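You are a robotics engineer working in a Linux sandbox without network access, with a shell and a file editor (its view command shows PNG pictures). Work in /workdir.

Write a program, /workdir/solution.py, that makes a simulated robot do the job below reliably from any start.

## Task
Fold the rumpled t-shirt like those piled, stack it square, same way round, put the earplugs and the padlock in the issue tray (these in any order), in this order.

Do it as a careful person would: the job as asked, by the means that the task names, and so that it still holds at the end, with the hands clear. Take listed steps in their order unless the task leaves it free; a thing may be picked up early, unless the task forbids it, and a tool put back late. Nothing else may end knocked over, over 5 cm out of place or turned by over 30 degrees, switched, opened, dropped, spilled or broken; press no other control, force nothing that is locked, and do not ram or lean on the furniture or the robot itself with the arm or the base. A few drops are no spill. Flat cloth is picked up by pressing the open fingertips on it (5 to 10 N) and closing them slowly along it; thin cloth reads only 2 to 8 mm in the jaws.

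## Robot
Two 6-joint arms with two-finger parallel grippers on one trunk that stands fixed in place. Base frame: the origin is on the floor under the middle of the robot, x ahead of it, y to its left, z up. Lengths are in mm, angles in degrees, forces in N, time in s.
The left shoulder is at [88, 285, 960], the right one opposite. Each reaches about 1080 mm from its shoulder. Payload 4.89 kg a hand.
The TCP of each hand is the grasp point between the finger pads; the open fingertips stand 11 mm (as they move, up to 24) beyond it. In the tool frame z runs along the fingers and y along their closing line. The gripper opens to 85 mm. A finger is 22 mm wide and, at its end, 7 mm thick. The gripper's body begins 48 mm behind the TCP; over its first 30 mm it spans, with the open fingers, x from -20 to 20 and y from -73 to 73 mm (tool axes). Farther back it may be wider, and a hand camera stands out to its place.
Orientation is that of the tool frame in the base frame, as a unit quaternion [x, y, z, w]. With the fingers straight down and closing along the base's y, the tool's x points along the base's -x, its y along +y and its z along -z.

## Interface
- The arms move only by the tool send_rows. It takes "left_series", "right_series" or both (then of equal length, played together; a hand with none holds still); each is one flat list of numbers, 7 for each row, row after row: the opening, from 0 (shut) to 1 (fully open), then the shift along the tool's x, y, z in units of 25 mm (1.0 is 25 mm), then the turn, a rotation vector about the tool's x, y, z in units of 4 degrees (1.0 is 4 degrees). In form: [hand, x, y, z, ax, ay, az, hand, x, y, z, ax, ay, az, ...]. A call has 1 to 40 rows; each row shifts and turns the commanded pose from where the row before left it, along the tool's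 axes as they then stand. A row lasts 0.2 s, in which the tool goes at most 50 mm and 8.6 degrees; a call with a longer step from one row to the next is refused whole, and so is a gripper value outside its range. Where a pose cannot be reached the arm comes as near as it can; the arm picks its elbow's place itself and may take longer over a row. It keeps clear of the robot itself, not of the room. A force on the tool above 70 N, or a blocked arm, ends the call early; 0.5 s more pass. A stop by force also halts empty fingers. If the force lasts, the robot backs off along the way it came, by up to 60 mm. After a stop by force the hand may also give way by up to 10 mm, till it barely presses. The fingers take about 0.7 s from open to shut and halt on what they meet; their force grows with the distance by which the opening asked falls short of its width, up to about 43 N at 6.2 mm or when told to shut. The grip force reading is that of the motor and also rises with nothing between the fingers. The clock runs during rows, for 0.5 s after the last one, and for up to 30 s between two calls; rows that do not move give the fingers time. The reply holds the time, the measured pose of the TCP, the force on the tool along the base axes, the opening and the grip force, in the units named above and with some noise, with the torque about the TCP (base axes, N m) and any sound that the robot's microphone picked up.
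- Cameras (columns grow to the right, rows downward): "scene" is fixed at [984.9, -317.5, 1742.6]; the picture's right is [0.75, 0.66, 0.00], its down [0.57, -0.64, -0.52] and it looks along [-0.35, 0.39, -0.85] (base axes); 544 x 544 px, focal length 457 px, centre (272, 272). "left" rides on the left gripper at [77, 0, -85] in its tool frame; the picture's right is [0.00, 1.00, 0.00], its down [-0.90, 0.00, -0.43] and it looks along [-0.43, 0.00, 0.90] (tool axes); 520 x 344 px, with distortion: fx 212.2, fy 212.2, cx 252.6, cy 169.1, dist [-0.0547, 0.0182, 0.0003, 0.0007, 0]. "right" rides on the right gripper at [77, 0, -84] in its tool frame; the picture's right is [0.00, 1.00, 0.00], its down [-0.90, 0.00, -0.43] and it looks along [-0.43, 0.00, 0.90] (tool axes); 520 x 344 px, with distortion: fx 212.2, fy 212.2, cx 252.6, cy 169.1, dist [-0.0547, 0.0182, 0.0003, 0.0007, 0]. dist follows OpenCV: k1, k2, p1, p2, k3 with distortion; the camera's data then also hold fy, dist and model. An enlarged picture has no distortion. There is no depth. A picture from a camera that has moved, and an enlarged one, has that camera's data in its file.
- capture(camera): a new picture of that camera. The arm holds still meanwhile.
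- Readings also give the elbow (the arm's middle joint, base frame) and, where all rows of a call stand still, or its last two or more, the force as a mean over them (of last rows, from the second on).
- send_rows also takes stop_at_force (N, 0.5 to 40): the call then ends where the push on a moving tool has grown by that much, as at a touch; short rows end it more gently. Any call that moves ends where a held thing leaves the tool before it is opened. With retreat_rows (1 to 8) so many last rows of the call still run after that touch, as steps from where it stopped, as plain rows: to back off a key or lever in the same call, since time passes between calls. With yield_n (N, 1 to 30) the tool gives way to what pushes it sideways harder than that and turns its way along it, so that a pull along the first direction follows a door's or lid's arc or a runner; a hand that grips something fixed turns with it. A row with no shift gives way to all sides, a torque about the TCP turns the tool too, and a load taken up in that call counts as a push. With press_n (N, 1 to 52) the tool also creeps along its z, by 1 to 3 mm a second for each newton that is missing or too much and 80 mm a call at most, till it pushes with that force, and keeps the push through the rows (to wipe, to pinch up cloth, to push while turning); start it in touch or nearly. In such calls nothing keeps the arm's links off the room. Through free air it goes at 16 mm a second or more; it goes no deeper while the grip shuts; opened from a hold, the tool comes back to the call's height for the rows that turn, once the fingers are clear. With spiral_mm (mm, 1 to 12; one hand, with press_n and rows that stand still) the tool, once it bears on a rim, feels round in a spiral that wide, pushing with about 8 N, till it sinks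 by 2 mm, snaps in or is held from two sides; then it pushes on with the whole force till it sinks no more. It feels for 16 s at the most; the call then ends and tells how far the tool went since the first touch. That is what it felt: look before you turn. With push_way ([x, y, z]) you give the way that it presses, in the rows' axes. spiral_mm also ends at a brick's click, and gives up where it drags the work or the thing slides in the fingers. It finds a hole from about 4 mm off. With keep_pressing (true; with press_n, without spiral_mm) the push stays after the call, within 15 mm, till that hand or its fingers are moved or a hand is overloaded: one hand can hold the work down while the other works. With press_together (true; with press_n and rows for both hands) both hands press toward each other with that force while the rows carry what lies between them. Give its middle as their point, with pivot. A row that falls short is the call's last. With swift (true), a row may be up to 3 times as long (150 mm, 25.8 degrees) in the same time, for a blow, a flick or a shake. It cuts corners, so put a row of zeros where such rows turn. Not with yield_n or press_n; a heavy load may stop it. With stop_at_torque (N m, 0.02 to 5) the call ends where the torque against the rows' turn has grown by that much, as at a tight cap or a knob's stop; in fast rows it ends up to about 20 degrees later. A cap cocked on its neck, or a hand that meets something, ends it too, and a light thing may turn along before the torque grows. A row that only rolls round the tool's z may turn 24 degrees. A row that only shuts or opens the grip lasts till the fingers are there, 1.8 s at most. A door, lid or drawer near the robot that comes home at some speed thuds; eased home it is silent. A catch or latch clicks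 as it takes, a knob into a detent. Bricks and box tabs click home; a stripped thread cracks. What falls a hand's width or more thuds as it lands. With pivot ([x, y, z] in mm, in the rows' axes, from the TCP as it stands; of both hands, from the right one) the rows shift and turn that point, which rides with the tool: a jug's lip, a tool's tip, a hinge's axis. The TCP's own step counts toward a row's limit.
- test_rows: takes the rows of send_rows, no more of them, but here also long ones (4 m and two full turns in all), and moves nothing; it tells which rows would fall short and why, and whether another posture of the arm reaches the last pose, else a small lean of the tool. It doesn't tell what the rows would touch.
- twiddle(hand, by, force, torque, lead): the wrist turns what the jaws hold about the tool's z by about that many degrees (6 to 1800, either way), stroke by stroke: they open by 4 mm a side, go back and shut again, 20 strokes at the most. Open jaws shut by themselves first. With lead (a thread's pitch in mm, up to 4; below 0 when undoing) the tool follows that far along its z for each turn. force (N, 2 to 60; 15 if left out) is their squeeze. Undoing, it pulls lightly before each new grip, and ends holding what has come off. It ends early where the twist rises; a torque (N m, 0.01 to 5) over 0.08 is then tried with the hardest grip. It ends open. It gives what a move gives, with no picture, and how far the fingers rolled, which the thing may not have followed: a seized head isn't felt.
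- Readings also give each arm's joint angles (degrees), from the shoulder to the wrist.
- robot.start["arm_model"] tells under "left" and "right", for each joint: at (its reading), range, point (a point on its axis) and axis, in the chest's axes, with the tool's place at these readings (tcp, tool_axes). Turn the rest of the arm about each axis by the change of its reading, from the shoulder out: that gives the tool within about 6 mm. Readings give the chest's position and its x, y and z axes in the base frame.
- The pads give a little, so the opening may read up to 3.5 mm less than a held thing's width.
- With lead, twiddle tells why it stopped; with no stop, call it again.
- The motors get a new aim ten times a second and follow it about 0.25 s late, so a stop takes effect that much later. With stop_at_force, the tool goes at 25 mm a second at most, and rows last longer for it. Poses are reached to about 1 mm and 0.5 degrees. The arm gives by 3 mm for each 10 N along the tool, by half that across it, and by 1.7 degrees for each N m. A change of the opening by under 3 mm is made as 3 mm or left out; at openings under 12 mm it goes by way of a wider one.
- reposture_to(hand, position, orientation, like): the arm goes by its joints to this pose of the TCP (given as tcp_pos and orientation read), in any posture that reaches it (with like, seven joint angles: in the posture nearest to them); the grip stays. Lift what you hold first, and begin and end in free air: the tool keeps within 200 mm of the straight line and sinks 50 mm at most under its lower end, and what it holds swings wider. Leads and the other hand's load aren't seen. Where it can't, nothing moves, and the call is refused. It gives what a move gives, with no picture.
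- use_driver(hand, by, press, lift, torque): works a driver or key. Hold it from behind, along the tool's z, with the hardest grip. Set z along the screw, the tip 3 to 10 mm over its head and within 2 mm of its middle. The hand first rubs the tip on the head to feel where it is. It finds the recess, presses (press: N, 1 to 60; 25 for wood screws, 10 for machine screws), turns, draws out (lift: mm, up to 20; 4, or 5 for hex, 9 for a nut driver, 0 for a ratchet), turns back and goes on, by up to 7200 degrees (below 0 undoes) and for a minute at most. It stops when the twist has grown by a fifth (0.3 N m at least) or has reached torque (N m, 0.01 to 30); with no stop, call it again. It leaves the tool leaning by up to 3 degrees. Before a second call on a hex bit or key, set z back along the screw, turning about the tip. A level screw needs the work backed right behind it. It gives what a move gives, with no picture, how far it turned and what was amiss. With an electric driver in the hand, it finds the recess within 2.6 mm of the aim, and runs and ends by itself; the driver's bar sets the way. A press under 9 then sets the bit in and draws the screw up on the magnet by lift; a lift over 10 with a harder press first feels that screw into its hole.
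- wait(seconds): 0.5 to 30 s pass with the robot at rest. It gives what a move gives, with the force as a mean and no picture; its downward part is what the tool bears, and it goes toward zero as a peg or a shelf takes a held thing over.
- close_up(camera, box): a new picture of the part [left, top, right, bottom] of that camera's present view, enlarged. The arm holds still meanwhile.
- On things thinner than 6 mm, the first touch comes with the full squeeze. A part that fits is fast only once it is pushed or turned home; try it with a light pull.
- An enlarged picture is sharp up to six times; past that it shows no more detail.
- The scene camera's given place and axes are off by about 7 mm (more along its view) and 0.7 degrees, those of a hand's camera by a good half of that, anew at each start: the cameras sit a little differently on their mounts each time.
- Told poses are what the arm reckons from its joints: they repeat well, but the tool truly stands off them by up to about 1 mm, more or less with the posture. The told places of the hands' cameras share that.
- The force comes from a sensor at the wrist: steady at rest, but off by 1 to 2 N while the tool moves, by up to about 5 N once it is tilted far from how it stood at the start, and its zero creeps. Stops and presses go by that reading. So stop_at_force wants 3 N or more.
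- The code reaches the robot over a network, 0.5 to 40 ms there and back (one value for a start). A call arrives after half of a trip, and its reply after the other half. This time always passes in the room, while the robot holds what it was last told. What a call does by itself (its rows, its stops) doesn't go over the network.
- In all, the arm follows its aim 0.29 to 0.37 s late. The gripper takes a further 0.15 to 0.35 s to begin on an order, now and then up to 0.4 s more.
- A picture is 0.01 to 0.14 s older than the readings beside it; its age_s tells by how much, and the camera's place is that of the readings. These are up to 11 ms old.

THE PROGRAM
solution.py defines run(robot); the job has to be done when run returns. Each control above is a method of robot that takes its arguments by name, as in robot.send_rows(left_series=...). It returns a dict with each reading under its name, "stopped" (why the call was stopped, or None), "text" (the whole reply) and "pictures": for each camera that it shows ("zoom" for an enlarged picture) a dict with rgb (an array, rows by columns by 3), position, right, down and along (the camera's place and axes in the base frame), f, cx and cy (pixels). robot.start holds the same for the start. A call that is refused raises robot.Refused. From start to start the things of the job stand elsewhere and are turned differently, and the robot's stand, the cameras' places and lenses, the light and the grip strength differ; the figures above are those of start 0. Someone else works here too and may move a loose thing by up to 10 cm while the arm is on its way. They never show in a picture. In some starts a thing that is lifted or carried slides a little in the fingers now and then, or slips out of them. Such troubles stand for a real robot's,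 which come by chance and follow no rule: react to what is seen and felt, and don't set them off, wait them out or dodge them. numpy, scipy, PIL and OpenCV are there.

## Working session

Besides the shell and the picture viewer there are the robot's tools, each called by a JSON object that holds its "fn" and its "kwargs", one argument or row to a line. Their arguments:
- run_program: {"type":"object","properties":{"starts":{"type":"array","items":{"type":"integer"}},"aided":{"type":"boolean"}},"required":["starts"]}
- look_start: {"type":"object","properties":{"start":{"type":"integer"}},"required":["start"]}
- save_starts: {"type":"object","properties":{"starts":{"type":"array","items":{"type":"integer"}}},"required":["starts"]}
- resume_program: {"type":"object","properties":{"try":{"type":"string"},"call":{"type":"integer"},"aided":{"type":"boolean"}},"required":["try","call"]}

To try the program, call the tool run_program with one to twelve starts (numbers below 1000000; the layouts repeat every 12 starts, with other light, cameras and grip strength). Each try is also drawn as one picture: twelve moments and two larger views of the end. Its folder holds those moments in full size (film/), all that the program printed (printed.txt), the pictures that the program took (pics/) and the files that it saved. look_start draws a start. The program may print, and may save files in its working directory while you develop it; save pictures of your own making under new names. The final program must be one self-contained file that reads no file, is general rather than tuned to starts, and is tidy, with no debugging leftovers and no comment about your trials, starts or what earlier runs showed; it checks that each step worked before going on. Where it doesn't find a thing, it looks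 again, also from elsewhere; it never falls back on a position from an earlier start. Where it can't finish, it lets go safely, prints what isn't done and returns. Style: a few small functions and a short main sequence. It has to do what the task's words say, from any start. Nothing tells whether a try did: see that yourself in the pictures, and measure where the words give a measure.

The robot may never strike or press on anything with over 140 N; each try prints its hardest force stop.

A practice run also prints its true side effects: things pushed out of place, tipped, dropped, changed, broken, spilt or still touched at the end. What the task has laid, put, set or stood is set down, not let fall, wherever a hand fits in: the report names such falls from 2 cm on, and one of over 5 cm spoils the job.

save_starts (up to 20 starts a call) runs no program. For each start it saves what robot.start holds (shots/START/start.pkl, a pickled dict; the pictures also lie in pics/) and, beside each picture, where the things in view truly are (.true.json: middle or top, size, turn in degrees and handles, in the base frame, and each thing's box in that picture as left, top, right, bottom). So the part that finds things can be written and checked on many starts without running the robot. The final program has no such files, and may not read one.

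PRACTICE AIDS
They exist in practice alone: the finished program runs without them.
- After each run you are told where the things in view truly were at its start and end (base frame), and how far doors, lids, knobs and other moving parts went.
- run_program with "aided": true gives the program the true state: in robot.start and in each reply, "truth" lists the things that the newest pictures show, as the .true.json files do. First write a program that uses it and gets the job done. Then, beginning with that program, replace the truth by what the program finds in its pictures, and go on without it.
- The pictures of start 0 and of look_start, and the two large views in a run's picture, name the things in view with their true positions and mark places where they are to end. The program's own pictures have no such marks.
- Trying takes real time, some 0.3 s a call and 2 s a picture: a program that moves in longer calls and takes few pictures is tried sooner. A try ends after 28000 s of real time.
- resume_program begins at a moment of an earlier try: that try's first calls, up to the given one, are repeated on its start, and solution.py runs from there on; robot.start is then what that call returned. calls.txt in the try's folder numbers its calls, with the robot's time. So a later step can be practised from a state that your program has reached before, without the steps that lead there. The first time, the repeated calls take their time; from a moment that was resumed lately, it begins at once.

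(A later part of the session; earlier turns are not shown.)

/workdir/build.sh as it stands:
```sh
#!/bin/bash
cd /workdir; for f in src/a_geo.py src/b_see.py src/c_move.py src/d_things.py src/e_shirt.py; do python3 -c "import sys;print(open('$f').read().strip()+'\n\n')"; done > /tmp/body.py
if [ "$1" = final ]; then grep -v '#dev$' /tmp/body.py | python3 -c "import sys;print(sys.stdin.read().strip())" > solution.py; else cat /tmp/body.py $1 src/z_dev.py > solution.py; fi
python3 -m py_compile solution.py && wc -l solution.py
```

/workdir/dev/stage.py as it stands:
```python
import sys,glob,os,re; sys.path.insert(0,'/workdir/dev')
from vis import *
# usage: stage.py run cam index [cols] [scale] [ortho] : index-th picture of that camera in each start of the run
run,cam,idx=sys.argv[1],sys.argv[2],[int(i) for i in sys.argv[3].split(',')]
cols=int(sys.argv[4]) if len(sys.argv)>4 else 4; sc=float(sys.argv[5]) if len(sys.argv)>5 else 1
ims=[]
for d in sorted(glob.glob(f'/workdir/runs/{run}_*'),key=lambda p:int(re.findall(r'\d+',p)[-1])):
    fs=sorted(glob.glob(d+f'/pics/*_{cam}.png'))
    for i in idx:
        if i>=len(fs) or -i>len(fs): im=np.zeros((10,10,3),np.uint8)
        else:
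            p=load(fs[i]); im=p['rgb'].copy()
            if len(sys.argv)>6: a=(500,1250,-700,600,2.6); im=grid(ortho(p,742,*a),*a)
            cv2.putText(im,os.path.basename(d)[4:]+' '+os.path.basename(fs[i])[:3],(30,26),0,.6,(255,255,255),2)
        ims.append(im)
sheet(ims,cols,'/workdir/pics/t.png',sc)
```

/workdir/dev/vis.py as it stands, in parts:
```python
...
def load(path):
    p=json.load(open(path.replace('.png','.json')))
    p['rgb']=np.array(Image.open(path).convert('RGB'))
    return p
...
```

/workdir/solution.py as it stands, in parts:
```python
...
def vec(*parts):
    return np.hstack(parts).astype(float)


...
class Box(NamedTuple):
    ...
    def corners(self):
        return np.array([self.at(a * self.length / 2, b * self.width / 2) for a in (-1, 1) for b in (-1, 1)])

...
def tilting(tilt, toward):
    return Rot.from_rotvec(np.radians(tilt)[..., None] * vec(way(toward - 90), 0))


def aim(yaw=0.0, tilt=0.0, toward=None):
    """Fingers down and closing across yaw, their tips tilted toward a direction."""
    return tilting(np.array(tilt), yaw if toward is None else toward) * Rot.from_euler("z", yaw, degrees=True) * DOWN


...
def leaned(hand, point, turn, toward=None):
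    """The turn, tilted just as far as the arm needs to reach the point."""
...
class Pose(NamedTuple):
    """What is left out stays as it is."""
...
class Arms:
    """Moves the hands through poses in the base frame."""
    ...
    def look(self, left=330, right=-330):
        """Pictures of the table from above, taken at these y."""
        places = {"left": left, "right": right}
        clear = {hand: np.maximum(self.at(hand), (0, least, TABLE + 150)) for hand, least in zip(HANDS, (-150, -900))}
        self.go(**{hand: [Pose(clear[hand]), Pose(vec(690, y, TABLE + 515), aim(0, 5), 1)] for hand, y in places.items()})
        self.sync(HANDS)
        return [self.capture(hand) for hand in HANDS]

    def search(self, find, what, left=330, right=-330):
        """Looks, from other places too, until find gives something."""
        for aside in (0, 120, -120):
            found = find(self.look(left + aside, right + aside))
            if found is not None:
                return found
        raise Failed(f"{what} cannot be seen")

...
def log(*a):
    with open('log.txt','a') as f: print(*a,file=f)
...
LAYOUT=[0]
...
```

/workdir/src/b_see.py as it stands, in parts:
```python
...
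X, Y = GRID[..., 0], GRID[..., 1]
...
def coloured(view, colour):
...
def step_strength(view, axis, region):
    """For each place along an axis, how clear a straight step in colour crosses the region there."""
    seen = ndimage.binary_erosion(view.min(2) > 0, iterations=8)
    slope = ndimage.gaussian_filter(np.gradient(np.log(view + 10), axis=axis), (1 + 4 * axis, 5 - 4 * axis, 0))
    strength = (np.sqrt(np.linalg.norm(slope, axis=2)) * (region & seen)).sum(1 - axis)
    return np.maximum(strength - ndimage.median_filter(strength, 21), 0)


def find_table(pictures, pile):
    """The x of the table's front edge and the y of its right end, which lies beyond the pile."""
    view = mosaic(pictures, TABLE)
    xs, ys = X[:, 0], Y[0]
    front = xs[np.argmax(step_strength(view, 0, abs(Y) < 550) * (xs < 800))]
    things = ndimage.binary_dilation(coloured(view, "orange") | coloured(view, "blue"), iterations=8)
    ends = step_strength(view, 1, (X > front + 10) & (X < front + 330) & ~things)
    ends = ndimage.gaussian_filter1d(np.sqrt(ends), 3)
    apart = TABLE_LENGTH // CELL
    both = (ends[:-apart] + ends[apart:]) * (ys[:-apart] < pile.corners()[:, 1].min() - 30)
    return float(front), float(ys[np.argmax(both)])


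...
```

View /workdir/pics/t.png

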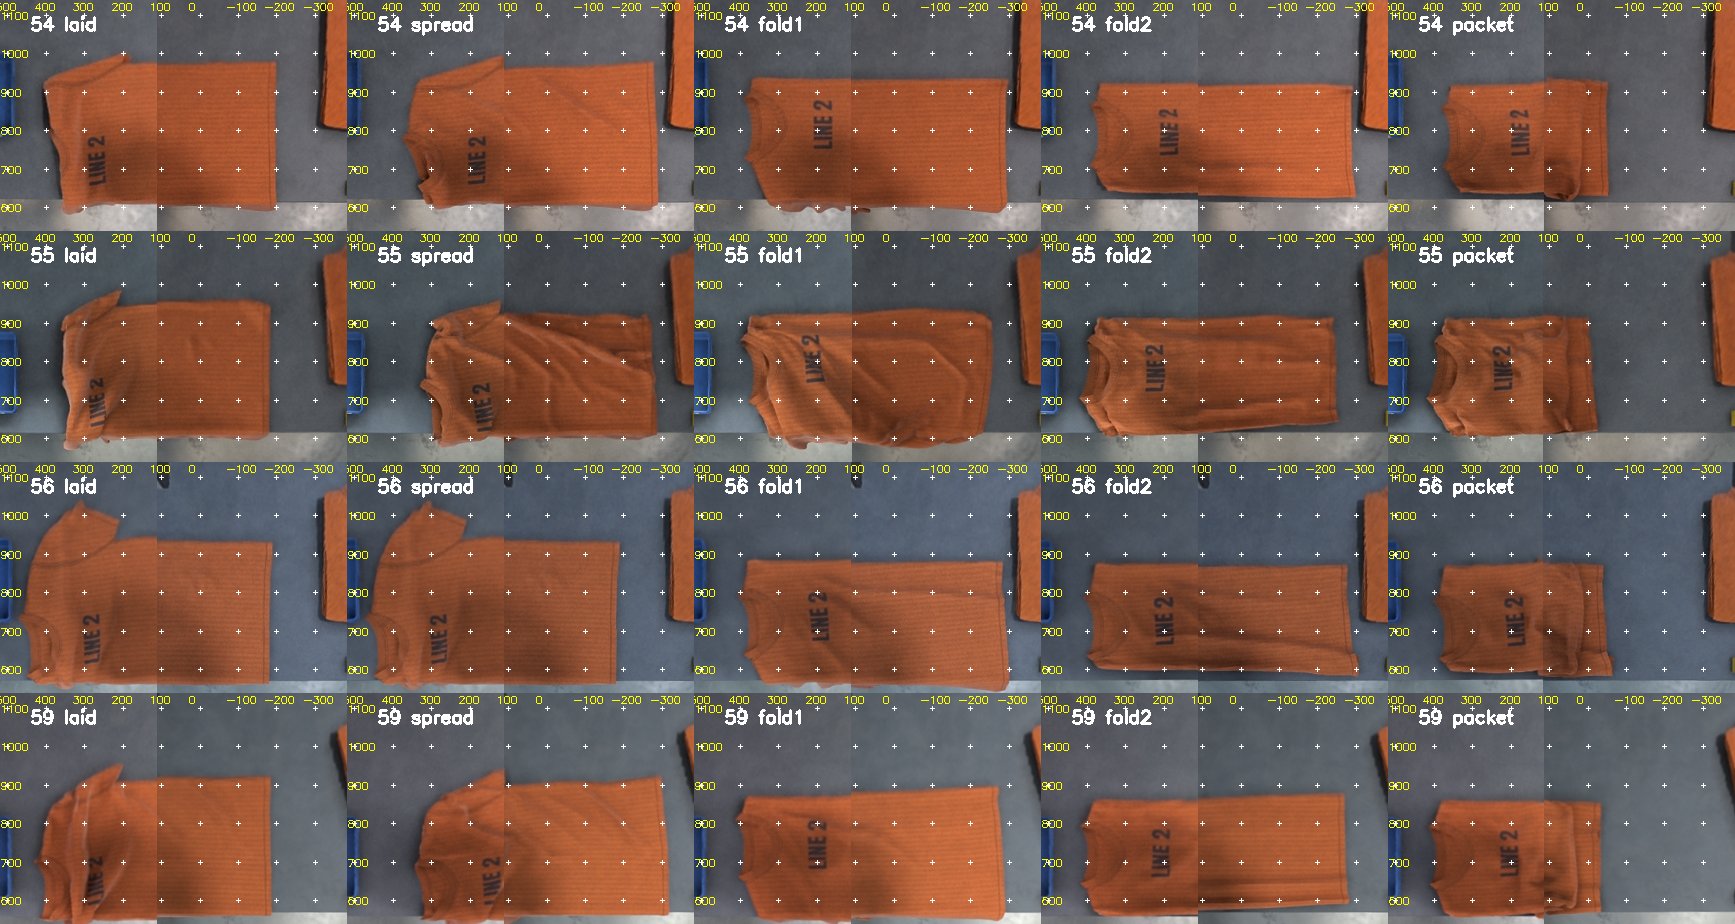

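```bash
cd /workdir; ls -lt /tmp/*.py | head; cat /tmp/probe.py | head -60; python3 - <<'E'
import json,glob
for f in glob.glob('shots/*/pics/*.true.json'):
    for t in json.load(open(f))['things']:
        if 'folded' in t['name']: print(f,t)
E
python3 dev/stage.py 2>&1 | tail -2; python3 -c "
from PIL import Image
a=[Image.open(f'/workdir/runs/018_start49/pics/{n}.png') for n in ('005_left','006_right')]
m=Image.new('RGB',(1040,344)); m.paste(a[0],(0,0)); m.paste(a[1],(520,0)); m.save('/workdir/pics/t.png')"
```

```text
-rw-r--r-- 1 agent agent 39002 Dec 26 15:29 /tmp/body.py
-rw-r--r-- 1 agent agent  1333 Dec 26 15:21 /tmp/probe.py
-rw-r--r-- 1 agent agent   807 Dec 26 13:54 /tmp/d.py
-rw-r--r-- 1 agent agent   712 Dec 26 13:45 /tmp/h.py
-rw-r--r-- 1 agent agent   440 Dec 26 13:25 /tmp/t3.py
-rw-r--r-- 1 agent agent  1109 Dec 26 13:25 /tmp/rigid_main.py
-rw-r--r-- 1 agent agent  1721 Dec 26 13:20 /tmp/t2.py
-rw-r--r-- 1 agent agent   900 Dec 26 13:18 /tmp/t1.py
def run(robot):
    arms=Arms(robot); arms.look()
    def test(L,R):
        series={}
        for h,path in (('left',L),('right',R)):
            cur=arms.pose[h]; rows=[]
            for p,t in path:
                t=leaned(h,p,t); b=cur.turn.inv(); rows+=[.6,*b.apply(p-cur.point)/25,*(b*t).as_rotvec(degrees=True)/4]; cur=Pose(p,t)
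            series[h+'_series']=[float(v) for v in rows]
        return robot.test_rows(**series)['text']
    for xe in (600,680):
      for name,tl in (('-20/22',aim(-20,22)),('-20/22+20',tilting(np.array(20.),-90)*aim(-20,22)),('-20/35',aim(-20,35)),('-40/30',aim(-40,30)),('0/0',aim(0,0)),('-90/25',aim(-90,25))):
        out=[]
        for gap in (225,190):
            o=[]
            for y,z in ((-340,820),(-240,840),(-130,840),(-40,830),(60,770),(140,840),(190,900)):
                l,r=vec(xe+180-gap/2,y,z),vec(xe+180+gap/2,y,z)
                offs=[300]+list(range(60,-161,-20))
                t=test([(l+[0,d,0],tl) for d in offs],[(r,aim(20))]*len(offs))
                m=re.search(r'left hand would fall short: row (\d+)',t)
                o.append('r' if t.startswith('right') and 'its end' in t else -offs[int(m[1])-2] if m else 'ok' if 'every row' in t else t[:60])
            out.append(' '.join(f'{v:>4}' for v in o))
        log('pair',xe,f'{name:10}',' | '.join(out))
shots/3/pics/000_scene.true.json {'name': 'folded orange t-shirt', 'centre': [925.0, -392.0, 769.0], 'size': [286.0, 372.0, 20.0], 'yaw': -86.0, 'tilt': 0, 'foot_top_z': [760.0, 779.0], 'box': [0, 164, 128, 281]}
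shots/3/pics/000_scene.true.json {'name': 'folded orange t-shirt', 'centre': [941.0, -395.0, 749.0], 'size': [286.0, 372.0, 20.0], 'yaw': -89.0, 'tilt': 0, 'foot_top_z': [736.0, 762.0], 'box': [0, 212, 127, 286]}
shots/3/pics/000_right.true.json {'name': 'folded orange t-shirt', 'centre': [925.0, -392.0, 769.0], 'size': [286.0, 372.0, 20.0], 'yaw': -86.0, 'tilt': 0, 'foot_top_z': [760.0, 779.0], 'box': [96, 167, 266, 303]}
shots/3/pics/000_right.true.json {'name': 'folded orange t-shirt', 'centre': [941.0, -395.0, 749.0], 'size': [286.0, 372.0, 20.0], 'yaw': -89.0, 'tilt': 0, 'foot_top_z': [736.0, 762.0], 'box': [105, 167, 258, 190]}
shots/3/pics/000_left.true.json {'name': 'folded orange t-shirt', 'centre': [925.0, -392.0, 769.0], 'size': [286.0, 372.0, 20.0], 'yaw': -86.0, 'tilt': 0, 'foot_top_z': [760.0, 779.0], 'box': [-16, 196, 73, 293]}
shots/3/pics/000_left.true.json {'name': 'folded orange t-shirt', 'centre': [941.0, -395.0, 749.0], 'size': [286.0, 372.0, 20.0], 'yaw': -89.0, 'tilt': 0, 'foot_top_z': [736.0, 762.0], 'box': [-15, 194, 79, 260]}
shots/5/pics/000_scene.true.json {'name': 'folded orange t-shirt', 'centre': [860.0, -294.0, 769.0], 'size': [286.0, 372.0, 20.0], 'yaw': -92.0, 'tilt': 0, 'foot_top_z': [760.0, 779.0], 'box': [23, 134, 166, 207]}
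shots/5/pics/000_scene.true.json {'name': 'folded orange t-shirt', 'centre': [877.0, -305.0, 749.0], 'size': [286.0, 372.0, 20.0], 'yaw': -95.0, 'tilt': 0, 'foot_top_z': [736.0, 762.0], 'box': [24, 173, 163, 212]}
shots/5/pics/000_right.true.json {'name': 'folded orange t-shirt', 'centre': [860.0, -294.0, 769.0], 'size': [286.0, 372.0, 20.0], 'yaw': -92.0, 'tilt': 0, 'foot_top_z': [760.0, 779.0], 'box': [99, 193, 243, 308]}
shots/5/pics/000_right.true.json {'name': 'folded orange t-shirt', 'centre': [877.0, -305.0, 749.0], 'size': [286.0, 372.0, 20.0], 'yaw': -95.0, 'tilt': 0, 'foot_top_z': [736.0, 762.0], 'box': [106, 188, 243, 221]}
shots/5/pics/000_left.true.json {'name': 'folded orange t-shirt', 'centre': [860.0, -294.0, 769.0], 'size': [286.0, 372.0, 20.0], 'yaw': -92.0, 'tilt': 0, 'foot_top_z': [760.0, 779.0], 'box': [-16, 201, 59, 302]}
shots/5/pics/000_left.true.json {'name': 'folded orange t-shirt', 'centre': [877.0, -305.0, 749.0], 'size': [286.0, 372.0, 20.0], 'yaw': -95.0, 'tilt': 0, 'foot_top_z': [736.0, 762.0], 'box': [-16, 197, 63, 278]}
shots/11/pics/000_scene.true.json {'name': 'folded orange t-shirt', 'centre': [916.0, -507.0, 769.0], 'size': [286.0, 372.0, 20.0], 'yaw': -77.0, 'tilt': 0, 'foot_top_z': [760.0, 779.0], 'box': [0, 154, 97, 249]}
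shots/11/pics/000_right.true.json {'name': 'folded orange t-shirt', 'centre': [916.0, -507.0, 769.0], 'size': [286.0, 372.0, 20.0], 'yaw': -77.0, 'tilt': 0, 'foot_top_z': [760.0, 779.0], 'box': [110, 163, 266, 288]}
shots/11/pics/000_left.true.json {'name': 'folded orange t-shirt', 'centre': [916.0, -507.0, 769.0], 'size': [286.0, 372.0, 20.0], 'yaw': -77.0, 'tilt': 0, 'foot_top_z': [760.0, 779.0], 'box': [-16, 196, 68, 299]}
shots/4/pics/000_scene.true.json {'name': 'folded orange t-shirt', 'centre': [897.0, -508.0, 769.0], 'size': [286.0, 372.0, 20.0], 'yaw': -79.0, 'tilt': 0, 'foot_top_z': [760.0, 779.0], 'box': [257, 426, 475, 544]}
shots/4/pics/000_right.true.json {'name': 'folded orange t-shirt', 'centre': [897.0, -508.0, 769.0], 'size': [286.0, 372.0, 20.0], 'yaw': -79.0, 'tilt': 0, 'foot_top_z': [760.0, 779.0], 'box': [106, 182, 265, 302]}
shots/4/pics/000_left.true.json {'name': 'folded orange t-shirt', 'centre': [897.0, -508.0, 769.0], 'size': [286.0, 372.0, 20.0], 'yaw': -79.0, 'tilt': 0, 'foot_top_z': [760.0, 779.0], 'box': [-17, 197, 64, 306]}
shots/1/pics/000_scene.true.json {'name': 'folded orange t-shirt', 'centre': [944.0, -511.0, 769.0], 'size': [286.0, 372.0, 20.0], 'yaw': -90.0, 'tilt': 0, 'foot_top_z': [760.0, 779.0], 'box': [57, 112, 193, 206]}
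shots/1/pics/000_right.true.json {'name': 'folded orange t-shirt', 'centre': [944.0, -511.0, 769.0], 'size': [286.0, 372.0, 20.0], 'yaw': -90.0, 'tilt': 0, 'foot_top_z': [760.0, 779.0], 'box': [132, 189, 262, 299]}
shots/1/pics/000_left.true.json {'name': 'folded orange t-shirt', 'centre': [944.0, -511.0, 769.0], 'size': [286.0, 372.0, 20.0], 'yaw': -90.0, 'tilt': 0, 'foot_top_z': [760.0, 779.0], 'box': [-18, 232, 54, 329]}
                ~~~~~~~~^^^
IndexError: list index out of range
```

View /workdir/pics/t.png

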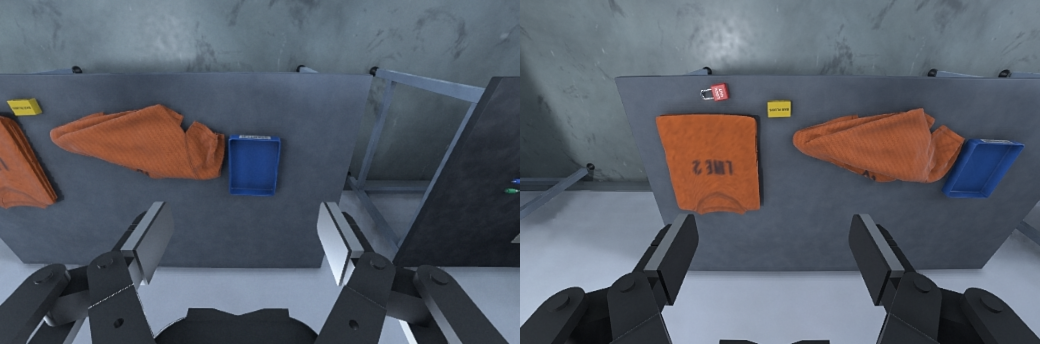

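```bash
cd /workdir; python3 - <<'E'
p='src/b_see.py'; s=open(p).read()
old=s[s.index("    front = xs[np.argmax(step"):s.index("    ends = step_strength")]
new='''    things = ndimage.binary_dilation(coloured(view, "orange") | coloured(view, "blue") | coloured(view, "yellow"), iterations=8)
    front = xs[np.argmax(step_strength(view, 0, (abs(Y) < 550) & ~things) * (xs < pile.corners()[:, 0].min()))]
'''
open(p,'w').write(s.replace(old,new))
E
./build.sh; cat > dev/tab.py <<'E'
import sys,glob,os,re; sys.path.insert(0,'/workdir/dev')
from vis import *
G={}; exec(open('/workdir/solution.py').read(),G)
XE=[622,670,620,576,570,572,618,618,572,676,672,570]; EN=[-602,-754,-750,-648,-754,-542,-646,-594,-650,-650,-546,-756]
for d in sorted(glob.glob('/workdir/runs/*_start*')):
    k=int(d.split('start')[-1]); 
    if not os.path.exists(d+'/pics/003_right.png') or not os.path.exists(d+'/pics/002_left.png'): continue
    P=[load(d+'/pics/002_left.png'),load(d+'/pics/003_right.png')]
    if abs(P[0]['position'][1]-330)>30: continue
    for p in P:
        for q in ('position','right','down','along'): p[q]=np.array(p[q])
    pile=G['find_pile'](P); f,e=G['find_table'](P,pile)
    view=G['mosaic'](P,740); c=G['coloured']
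    th=G['ndimage'].binary_dilation(c(view,'orange')|c(view,'blue')|c(view,'yellow'),iterations=8)
    s=G['step_strength'](view,0,(abs(G['Y'])<550)&~th); xs=G['X'][:,0]
    o=s*(xs<pile.corners()[:,0].min())*(abs(xs-f)>14)
    print(os.path.basename(d),f-XE[k%12],e-EN[k%12],'peak %.1f next %.1f'%(s[xs==f][0],o.max()),'far',xs[np.argmax(s*(xs>1150))]-f)
E
python3 dev/tab.py | awk '{printf "%s | ", $0; if (NR%2==0) print ""}'
cat > /tmp/probe.py <<'E'
def run(robot):
    arms=Arms(robot); arms.look()
    def test(L,R):
        series={}
        for h,path in (('left',L),('right',R)):
            cur=arms.pose[h]; rows=[]
            for p,t in path:
                t=leaned(h,p,t); b=cur.turn.inv(); rows+=[.3,*b.apply(p-cur.point)/25,*(b*t).as_rotvec(degrees=True)/4]; cur=Pose(p,t)
            series[h+'_series']=[float(v) for v in rows]
        return robot.test_rows(**series)['text']
    T=lambda a,b:tilting(np.array(float(a)),b)
    def margin(near,l,tl,r,tr,start=300):
        offs=[start]+list(range(120,-161,-20))
        if near=='left': t=test([(l+[0,d,0],tl) for d in offs],[(r,tr)]*len(offs))
        else: t=test([(l,tl)]*len(offs),[(r-[0,d,0],tr) for d in offs])
        m=re.search(near+r' hand would fall short: row (\d+)(.{0,60})',t)
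        if m: return f"{-offs[max(int(m[1])-2,0)]}"+('e' if 'end' in m[2] else '')
        return 'ok' if 'every row' in t else t[:70]
    if LAYOUT[0]==0:
      for cx in (730,790,850):
        for name,tl in (('0',aim(0)),('s20',T(20,-90)*aim(0)),('s35',T(35,-90)*aim(0)),('s25o12',T(25,-90)*aim(0,12)),('s35o12',T(35,-90)*aim(0,12))):
          for rn,tr in (('r0',aim(0)),('r20',T(20,90)*aim(0))):
            log('turn',cx,f'{name:8}{rn:4}',' | '.join(' '.join(f"{margin('left',vec(cx-g,y,z),tl,vec(cx+g,y,z),tr):>5}" for y in (-150,-220,-290)) for g,z in ((155,773),(190,773),(190,870))))
    if LAYOUT[0]==1:
      for cx in (730,790,840):
        for name,tr in (('20/22',aim(20,22)),('+20',T(20,90)*aim(20,22)),('+35',T(35,90)*aim(20,22))):
            log('half',cx,f'{name:8}',' '.join(f"{margin('right',vec(cx+105,y,z),aim(-20),vec(cx-105,y,z),tr):>5}" for y,z in ((60,770),(90,770),(130,830),(240,950),(350,1080),(350,1040),(250,980),(110,830))))
    if LAYOUT[0]==2:
      for cx in (730,790,840):
        for name,tl in (('-20/22',aim(-20,22)),('+20',T(20,-90)*aim(-20,22)),('+35',T(35,-90)*aim(-20,22))):
            log('slide',cx,f'{name:8}',' '.join(f"{margin('left',vec(cx-110,y,z),tl,vec(cx+110,y,z),aim(20)):>5}" for y,z in ((100,775),(70,825),(-30,840),(-130,840),(-230,840),(-330,820),(-380,820),(-380,900))))
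E
./build.sh /tmp/probe.py
```

```text
841 solution.py
009_start12 0.0 0.0 peak 126.1 next 4.3 far 694.0 | 009_start13 0.0 0.0 peak 31.8 next 11.8 far 488.0 | 
009_start14 0.0 0.0 peak 70.7 next 7.3 far 638.0 | 009_start15 0.0 0.0 peak 127.5 next 8.2 far 806.0 | 
009_start16 0.0 0.0 peak 211.9 next 11.0 far 812.0 | 009_start17 0.0 0.0 peak 136.4 next 4.3 far 806.0 | 
009_start18 0.0 0.0 peak 49.0 next 8.2 far 534.0 | 009_start19 0.0 0.0 peak 116.4 next 8.7 far 692.0 | 
009_start20 0.0 0.0 peak 121.9 next 4.8 far 810.0 | 009_start21 0.0 0.0 peak 85.2 next 15.6 far 640.0 | 
009_start22 0.0 0.0 peak 64.7 next 10.6 far 550.0 | 009_start23 0.0 0.0 peak 127.2 next 6.3 far 812.0 | 
010_start24 -4.0 -20.0 peak 102.3 next 4.8 far 706.0 | 010_start25 2.0 10.0 peak 29.3 next 10.5 far 486.0 | 
010_start28 0.0 4.0 peak 139.9 next 5.4 far 812.0 | 010_start29 -4.0 -16.0 peak 84.7 next 5.8 far 814.0 | 
010_start33 -6.0 6.0 peak 118.3 next 7.8 far 712.0 | 010_start34 -6.0 -8.0 peak 107.2 next 7.2 far 610.0 | 
011_start25 2.0 10.0 peak 29.3 next 10.5 far 486.0 | 011_start28 0.0 4.0 peak 137.3 next 5.2 far 812.0 | 
011_start29 -4.0 -16.0 peak 84.7 next 5.8 far 814.0 | 011_start34 -6.0 -8.0 peak 107.2 next 7.2 far 610.0 | 
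012_start24 -4.0 -20.0 peak 103.3 next 4.8 far 706.0 | 013_start24 -4.0 -20.0 peak 99.8 next 5.1 far 764.0 | 
014_start36 -4.0 2.0 peak 63.3 next 3.4 far 542.0 | 014_start37 -4.0 4.0 peak 52.0 next 11.8 far 504.0 | 
014_start38 -4.0 2.0 peak 93.4 next 10.3 far 634.0 | 014_start39 -4.0 -6.0 peak 129.5 next 5.6 far 810.0 | 
014_start40 0.0 4.0 peak 156.1 next 9.7 far 812.0 | 014_start41 -4.0 -8.0 peak 131.9 next 5.4 far 814.0 | 
014_start42 0.0 -6.0 peak 117.7 next 7.6 far 764.0 | 014_start43 6.0 -4.0 peak 123.3 next 6.8 far 592.0 | 
014_start44 10.0 2.0 peak 59.7 next 41.6 far 796.0 | 014_start45 -6.0 0.0 peak 10.8 next 9.9 far 578.0 | 
014_start46 -2.0 -8.0 peak 189.8 next 9.4 far 620.0 | 014_start47 -6.0 2.0 peak 50.2 next 4.7 far 818.0 | 
015_start24 -4.0 -20.0 peak 103.3 next 4.8 far 706.0 | 015_start25 4.0 10.0 peak 35.7 next 11.0 far 480.0 | 
015_start26 -4.0 -2.0 peak 115.6 next 10.6 far 688.0 | 016_start3 -4.0 0.0 peak 176.3 next 8.0 far 804.0 | 
016_start4 -2.0 4.0 peak 127.6 next 6.2 far 814.0 | 016_start5 -2.0 0.0 peak 112.1 next 8.9 far 808.0 | 
016_start6 2.0 0.0 peak 89.3 next 8.3 far 758.0 | 016_start7 0.0 -12.0 peak 102.8 next 7.6 far 764.0 | 
016_start8 -4.0 0.0 peak 63.8 next 8.6 far 814.0 | 017_start24 -4.0 -20.0 peak 99.9 next 5.1 far 764.0 | 
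018_start48 -4.0 -4.0 peak 115.8 next 6.2 far 594.0 | 018_start49 0.0 2.0 peak 22.1 next 10.9 far 484.0 | 
018_start50 -4.0 6.0 peak 66.4 next 7.1 far 632.0 | 018_start51 0.0 8.0 peak 143.2 next 8.4 far 806.0 | 
018_start52 0.0 6.0 peak 110.2 next 4.3 far 812.0 | 018_start53 2.0 -4.0 peak 76.8 next 6.2 far 808.0 | 
018_start54 0.0 -8.0 peak 89.9 next 10.2 far 764.0 | 018_start55 -2.0 -10.0 peak 146.7 next 8.2 far 644.0 | 
018_start56 0.0 2.0 peak 154.3 next 6.2 far 808.0 | 018_start57 -12.0 2.0 peak 35.8 next 9.7 far 718.0 | 
018_start58 0.0 -8.0 peak 126.9 next 10.5 far 612.0 | 018_start59 2.0 2.0 peak 53.9 next 7.2 far 810.0 | 
872 solution.py
```

{"fn": "run_program", "kwargs": {
  "starts": [0,1,2],
  "aided": true
}}

```text
start 0: the program ran to its end; ended at 10 s after 273 calls; force stops 0; side effects: none; picture: runs/019_start0/film.png
truly, at the start (base frame, mm): rumpled orange t-shirt middle [859.0, 139.0, 759.0], its own corners (two of the hem, then the upper outer ends) [[758.0, 264.0, 743.0], [861.0, 79.0, 755.0], [821.0, 199.0, 741.0], [827.0, 369.0, 741.0]], the middle of its top edge [894.0, 227.0, 742.0], 26% lying open; earplugs middle [666.0, -253.0, 751.0], turned -71.0 degrees; issue tray top [812.0, 546.0, 744.0], turned -70.0 degrees; padlock middle [685.0, -85.0, 750.0], turned 17.0 degrees; issue tray middle [812.0, 546.0, 757.0], turned -70.0 degrees
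truly, at the end (base frame, mm): rumpled orange t-shirt middle [859.0, 139.0, 759.0], its own corners (two of the hem, then the upper outer ends) [[758.0, 264.0, 743.0], [861.0, 79.0, 755.0], [821.0, 199.0, 741.0], [827.0, 369.0, 741.0]], the middle of its top edge [894.0, 227.0, 742.0], 26% lying open; earplugs middle [666.0, -253.0, 751.0], turned -71.0 degrees; issue tray top [812.0, 546.0, 744.0], turned -70.0 degrees; padlock middle [685.0, -85.0, 750.0], turned 17.0 degrees

start 1: the program ran to its end; ended at 5 s after 75 calls; force stops 0; side effects: none; picture: runs/019_start1/film.png
truly, at the start (base frame, mm): rumpled orange t-shirt middle [867.0, 0.0, 759.0], its own corners (two of the hem, then the upper outer ends) [[783.0, 136.0, 743.0], [863.0, -60.0, 755.0], [837.0, 64.0, 741.0], [865.0, 232.0, 741.0]], the middle of its top edge [913.0, 83.0, 742.0], 25% lying open; earplugs middle [752.0, -313.0, 751.0], turned -88.0 degrees; issue tray top [941.0, 336.0, 744.0], turned -92.0 degrees; padlock middle [712.0, -486.0, 750.0], turned -170.0 degrees; folded orange t-shirt middle [944.0, -511.0, 769.0], turned -90.0 degrees
truly, at the end (base frame, mm): rumpled orange t-shirt middle [867.0, 0.0, 759.0], its own corners (two of the hem, then the upper outer ends) [[783.0, 136.0, 743.0], [863.0, -60.0, 755.0], [837.0, 64.0, 741.0], [865.0, 232.0, 741.0]], the middle of its top edge [913.0, 83.0, 742.0], 25% lying open; earplugs middle [752.0, -313.0, 751.0], turned -88.0 degrees; issue tray top [941.0, 336.0, 744.0], turned -92.0 degrees; padlock middle [712.0, -486.0, 750.0], turned -170.0 degrees

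start 2: the program ran to its end; ended at 4 s after 75 calls; force stops 0; side effects: none; picture: runs/019_start2/film.png
truly, at the start (base frame, mm): rumpled orange t-shirt middle [821.0, 0.0, 759.0], its own corners (two of the hem, then the upper outer ends) [[756.0, 146.0, 743.0], [808.0, -59.0, 755.0], [800.0, 68.0, 741.0], [850.0, 230.0, 741.0]], the middle of its top edge [877.0, 75.0, 742.0], 26% lying open; earplugs middle [664.0, -359.0, 751.0], turned -95.0 degrees; issue tray top [810.0, 367.0, 744.0], turned -57.0 degrees; padlock middle [679.0, -541.0, 750.0], turned -178.0 degrees
truly, at the end (base frame, mm): rumpled orange t-shirt middle [821.0, 0.0, 759.0], its own corners (two of the hem, then the upper outer ends) [[756.0, 146.0, 743.0], [808.0, -59.0, 755.0], [800.0, 68.0, 741.0], [850.0, 230.0, 741.0]], the middle of its top edge [877.0, 75.0, 742.0], 26% lying open; earplugs middle [664.0, -359.0, 751.0], turned -95.0 degrees; issue tray top [810.0, 367.0, 744.0], turned -57.0 degrees; padlock middle [679.0, -541.0, 750.0], turned -178.0 degrees
```

```bash
cd /workdir; grep -h "^turn\|^half\|^slide\|Error" runs/019_*/log.txt | cut -c1-200
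```

```text
turn 730 0       r0     100    80    ok |    20    20     0 |    20   -40   -80
turn 730 0       r20     ok    ok    ok |    80    60    ok |    40     0   -40
turn 730 s20     r0      ok    ok    ok |    ok    ok    ok |   100    60    40
turn 730 s20     r20     ok    ok    ok |    ok    ok    ok |   140   120    80
turn 730 s35     r0      ok    ok    ok |    ok    ok    ok |    ok    ok    ok
turn 730 s35     r20     ok    ok    ok |    ok    ok    ok |    ok    ok    ok
turn 730 s25o12  r0      ok    ok    ok |    80    80    ok |    80    20   -20
turn 730 s25o12  r20     ok    ok    ok |   140    ok    ok |   100    60    20
turn 730 s35o12  r0      ok    ok    ok |   140    ok    ok |   120    80    40
turn 730 s35o12  r20     ok    ok    ok |    ok    ok    ok |   140   120    80
turn 790 0       r0     100   140    ok |    60    20   -40 |    60     0   -40
turn 790 0       r20     ok    ok    ok |    80    20   -20 |    80    20   -20
turn 790 s20     r0      ok    ok    ok |    ok    ok    ok |    ok   120    60
turn 790 s20     r20     ok    ok    ok |    ok    ok    ok |    ok   120    80
turn 790 s35     r0      ok    ok    ok |    ok    ok    ok |    ok    ok    ok
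turn 790 s35     r20     ok    ok    ok |    ok    ok    ok |    ok    ok    ok
turn 790 s25o12  r0      ok    ok    ok |    ok   100    40 |   140    80    40
turn 790 s25o12  r20     ok    ok    ok |    ok   100    40 |    ok   100    40
turn 790 s35o12  r0      ok    ok    ok |    ok    ok    ok |    ok    ok    80
turn 790 s35o12  r20     ok    ok    ok |    ok    ok   120 |    ok   140    80
turn 850 0       r0     140    ok  140e |   120    ok    ok |   120    80    20
turn 850 0       r20     ok    ok  140e |   120   100   100 |   140    80    60
turn 850 s20     r0      ok    ok  140e |    ok    ok    ok |    ok    ok    ok
turn 850 s20     r20     ok    ok  140e |    ok    ok    ok |    ok    ok    ok
turn 850 s35     r0      ok    ok  140e |    ok    ok    ok |    ok    ok    ok
turn 850 s35     r20     ok    ok  140e |    ok    ok    ok |    ok    ok    ok
turn 850 s25o12  r0      ok    ok  140e |    ok    ok    ok |    ok    ok    ok
turn 850 s25o12  r20     ok    ok  140e |    ok    ok    ok |    ok   140   140
turn 850 s35o12  r0      ok    ok  140e |    ok    ok    ok |    ok    ok    ok
turn 850 s35o12  r20     ok    ok  140e |    ok    ok    ok |    ok    ok    ok
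half 730 20/22       ok    ok    ok    ok  140e  140e    ok    ok
half 730 +20         ok    ok    ok    ok  140e    ok    ok    ok
half 730 +35         ok    ok    ok    ok  140e    ok    ok    ok
half 790 20/22       ok    ok   140    ok    60    60    ok   140
half 790 +20         ok    ok    ok    ok  100e  120e    ok    ok
half 790 +35         ok    ok    ok    ok  100e  120e    ok    ok
half 840 20/22       ok   140   120    ok   60e   60e    ok   140
half 840 +20         ok    ok    ok    ok   80e   80e    ok    ok
half 840 +35         ok    ok    ok    ok   60e   80e    ok    ok
slide 730 -20/22      ok    ok    ok    ok    ok    ok  100e  120e
slide 730 +20         ok    ok    ok    ok    ok    ok  120e  120e
slide 730 +35         ok    ok    ok    ok    ok    ok  120e  120e
slide 790 -20/22      ok    ok    ok   140    ok  120e   60e   80e
slide 790 +20         ok    ok    ok    ok    ok  120e   80e   80e
slide 790 +35         ok    ok    ok    ok    ok  120e   80e   80e
slide 840 -20/22      40    40    ok   120    ok   80e   40e   40e
slide 840 +20         80    80    ok    ok    ok   80e   40e   40e
slide 840 +35         80   120    ok    ok    ok   80e   40e   40e
```

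```bash
cd /workdir; python3 -c "
from PIL import Image
m=Image.new('RGB',(1384,688))
for j,k in enumerate((45,44)):
    for i,n in enumerate(('002_left','003_right','000_scene')):
        a=Image.open(f'/workdir/runs/014_start{k}/pics/{n}.png')
        m.paste(a if i<2 else a.resize((344,344)),(520*i,344*j))
m.save('/workdir/pics/t.png')"
```

```text
(no output)
```

View /workdir/pics/t.png

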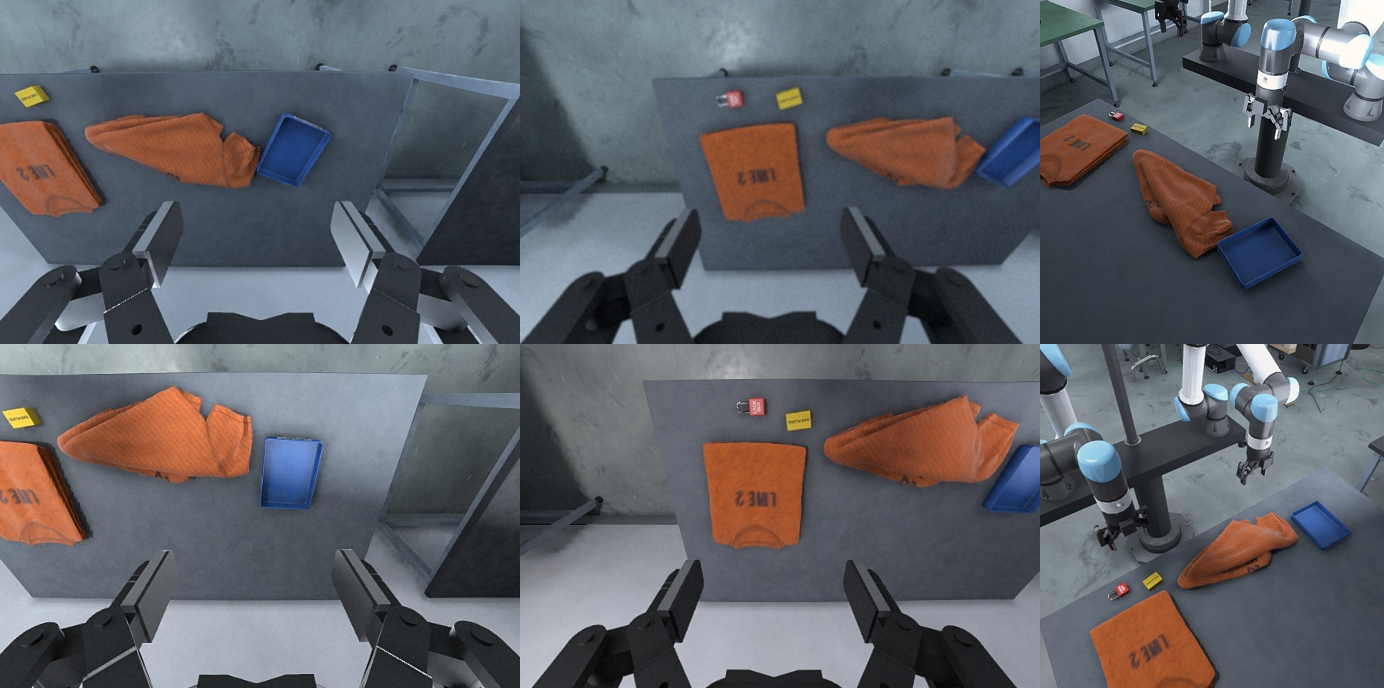

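```bash
cd /workdir; sed -i 's/(1 + 4 \* axis, 5 - 4 \* axis, 0))/((1, 25, 0), (8, 1, 0))[axis])/' src/b_see.py; ./build.sh; python3 dev/tab.py | awk '{print $1,$2,$3,$5,$7,$5/$7}' | sort -k6 -n | head -8; python3 dev/tab.py | awk '{print $2,$3}' | sort -n | sed -n '1,3p;$p' ; python3 dev/tab.py | awk '{print $3}' | sort -n | sed -n '1p;$p'
```

```text
841 solution.py
018_start49 0.0 2.0 17.9 16.9 1.05917
014_start45 74.0 2.0 14.9 13.2 1.12879
018_start57 -10.0 2.0 20.4 16.3 1.25153
009_start13 0.0 0.0 31.6 21.0 1.50476
014_start44 10.0 2.0 59.5 38.2 1.55759
010_start25 2.0 10.0 32.8 18.9 1.73545
011_start25 2.0 10.0 32.8 18.9 1.73545
015_start25 4.0 10.0 38.0 17.3 2.19653
-10.0 2.0
-6.0 -8.0
-6.0 -8.0
74.0 2.0
-20.0
14.0
```

```bash
cd /workdir; sed -i 's/((1, 25, 0), (8, 1, 0))\[axis\])/(1 + 4 * axis, 5 - 4 * axis, 0))/' src/b_see.py; ./build.sh; cat > /tmp/e.py <<'E'
import sys,glob,os,re; sys.path.insert(0,'/workdir/dev')
from vis import *
from scipy import ndimage
G={}; exec(open('/workdir/solution.py').read(),G); X,Y=G['X'],G['Y']; xs=X[:,0]; c=G['coloured']
XE=[622,670,620,576,570,572,618,618,572,676,672,570]
res={}
for d in sorted(glob.glob('/workdir/runs/*_start*')):
    k=int(d.split('start')[-1]); 
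    if k in res or not os.path.exists(d+'/pics/003_right.png') or not os.path.exists(d+'/pics/002_left.png'): continue
    P=[load(d+'/pics/002_left.png'),load(d+'/pics/003_right.png'),load(d+'/pics/000_scene.png')]
    if abs(P[0]['position'][1]-330)>30: continue
    for p in P:
        for q in ('position','right','down','along'): p[q]=np.array(p[q])
    pile=G['find_pile'](P[:2]); out=[]
    def prof(view,mode):
        th=ndimage.binary_dilation(c(view,'orange')|c(view,'blue')|c(view,'yellow'),iterations=8)
        reg=(abs(Y)<550)&~th&ndimage.binary_erosion(view.min(2)>0,iterations=8)
        if mode==0: return G['step_strength'](view,0,reg)
        sl=ndimage.gaussian_filter(np.gradient(np.log(view+10),axis=0),(1.5,4,0))
        m=(sl*reg[...,None]).sum(1)/np.maximum(reg.sum(1),150)[:,None]
        return 1000*np.linalg.norm(m-ndimage.median_filter(m,(21,1)),axis=1)
    V=G['mosaic'](P[:2],740); S=G['mosaic'](P[2:],740)
    a=prof(V,0); b=prof(V,1); s=ndimage.maximum_filter(prof(S,1),21)
    for sc in (a,b,a*s,b*s,a*b,a*b*s):
        sc=sc*(xs<pile.corners()[:,0].min()); ok=abs(xs-XE[k%12])<=24
        out.append(sc[ok].max()/sc[~ok].max())
    res[k]=out
R=np.array(list(res.values()))
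for j in range(R.shape[1]): i=np.argsort(R[:,j])[:5]; print(j,[(list(res)[n],round(R[n,j],1)) for n in i])
E
python3 /tmp/e.py
```

```text
841 solution.py
0 [(45, np.float64(1.1)), (13, np.float64(2.7)), (25, np.float64(2.8)), (49, np.float64(3.0)), (57, np.float64(3.7))]
1 [(45, np.float64(0.7)), (42, np.float64(1.1)), (57, np.float64(1.4)), (24, np.float64(1.7)), (49, np.float64(1.7))]
2 [(45, np.float64(1.7)), (49, np.float64(4.4)), (50, np.float64(6.6)), (2, np.float64(6.8)), (18, np.float64(7.1))]
3 [(42, np.float64(0.8)), (24, np.float64(1.2)), (29, np.float64(1.3)), (45, np.float64(1.4)), (49, np.float64(2.7))]
4 [(45, np.float64(0.2)), (57, np.float64(2.4)), (13, np.float64(5.0)), (49, np.float64(5.2)), (25, np.float64(9.1))]
5 [(45, np.float64(0.3)), (49, np.float64(11.4)), (13, np.float64(13.3)), (29, np.float64(14.3)), (42, np.float64(18.2))]
```

```bash
cd /workdir; cat >> /tmp/e.py <<'E'
E
cat > /tmp/e2.py <<'E'
src=open('/tmp/e.py').read().replace("glob.glob('/workdir/runs/*_start*')","['/workdir/runs/014_start45']").split('R=np.array')[0]
exec(src)
print(np.c_[xs,a,b,s][100:165].round(0).astype(int).T.tolist())
im=np.vstack([V[60:200][::-1,::-1],S[60:200][::-1,::-1]]); Image.fromarray(np.clip(im*1.5,0,255).astype(np.uint8)).resize((1395,420)).save('/workdir/pics/t.png')
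E
python3 /tmp/e2.py
```

```text
[[640, 642, 644, 646, 648, 650, 652, 654, 656, 658, 660, 662, 664, 666, 668, 670, 672, 674, 676, 678, 680, 682, 684, 686, 688, 690, 692, 694, 696, 698, 700, 702, 704, 706, 708, 710, 712, 714, 716, 718, 720, 722, 724, 726, 728, 730, 732, 734, 736, 738, 740, 742, 744, 746, 748, 750, 752, 754, 756, 758, 760, 762, 764, 766, 768], [0, 0, 1, 0, 1, 4, 4, 1, 0, 0, 1, 1, 0, 9, 10, 11, 3, 0, 0, 0, 0, 0, 0, 0, 0, 0, 0, 0, 0, 0, 0, 0, 0, 0, 0, 1, 1, 2, 2, 2, 0, 0, 0, 0, 0, 0, 0, 0, 0, 0, 0, 0, 0, 4, 9, 10, 10, 9, 8, 5, 3, 0, 1, 0, 0], [3, 4, 5, 4, 3, 2, 3, 4, 4, 2, 0, 0, 1, 0, 1, 0, 0, 3, 6, 6, 5, 2, 1, 0, 0, 1, 2, 2, 3, 3, 2, 1, 2, 3, 4, 5, 7, 7, 7, 7, 5, 3, 1, 3, 4, 3, 2, 1, 3, 4, 4, 3, 0, 3, 5, 6, 5, 4, 2, 1, 1, 1, 2, 3, 3], [12, 12, 20, 27, 27, 27, 27, 27, 27, 27, 27, 27, 27, 27, 27, 27, 27, 27, 27, 27, 27, 27, 27, 27, 24, 14, 6, 6, 6, 8, 13, 13, 13, 13, 13, 13, 17, 17, 17, 17, 17, 17, 17, 17, 17, 17, 17, 17, 17, 17, 17, 17, 17, 17, 17, 17, 17, 16, 12, 7, 3, 2, 2, 2, 2]]
```

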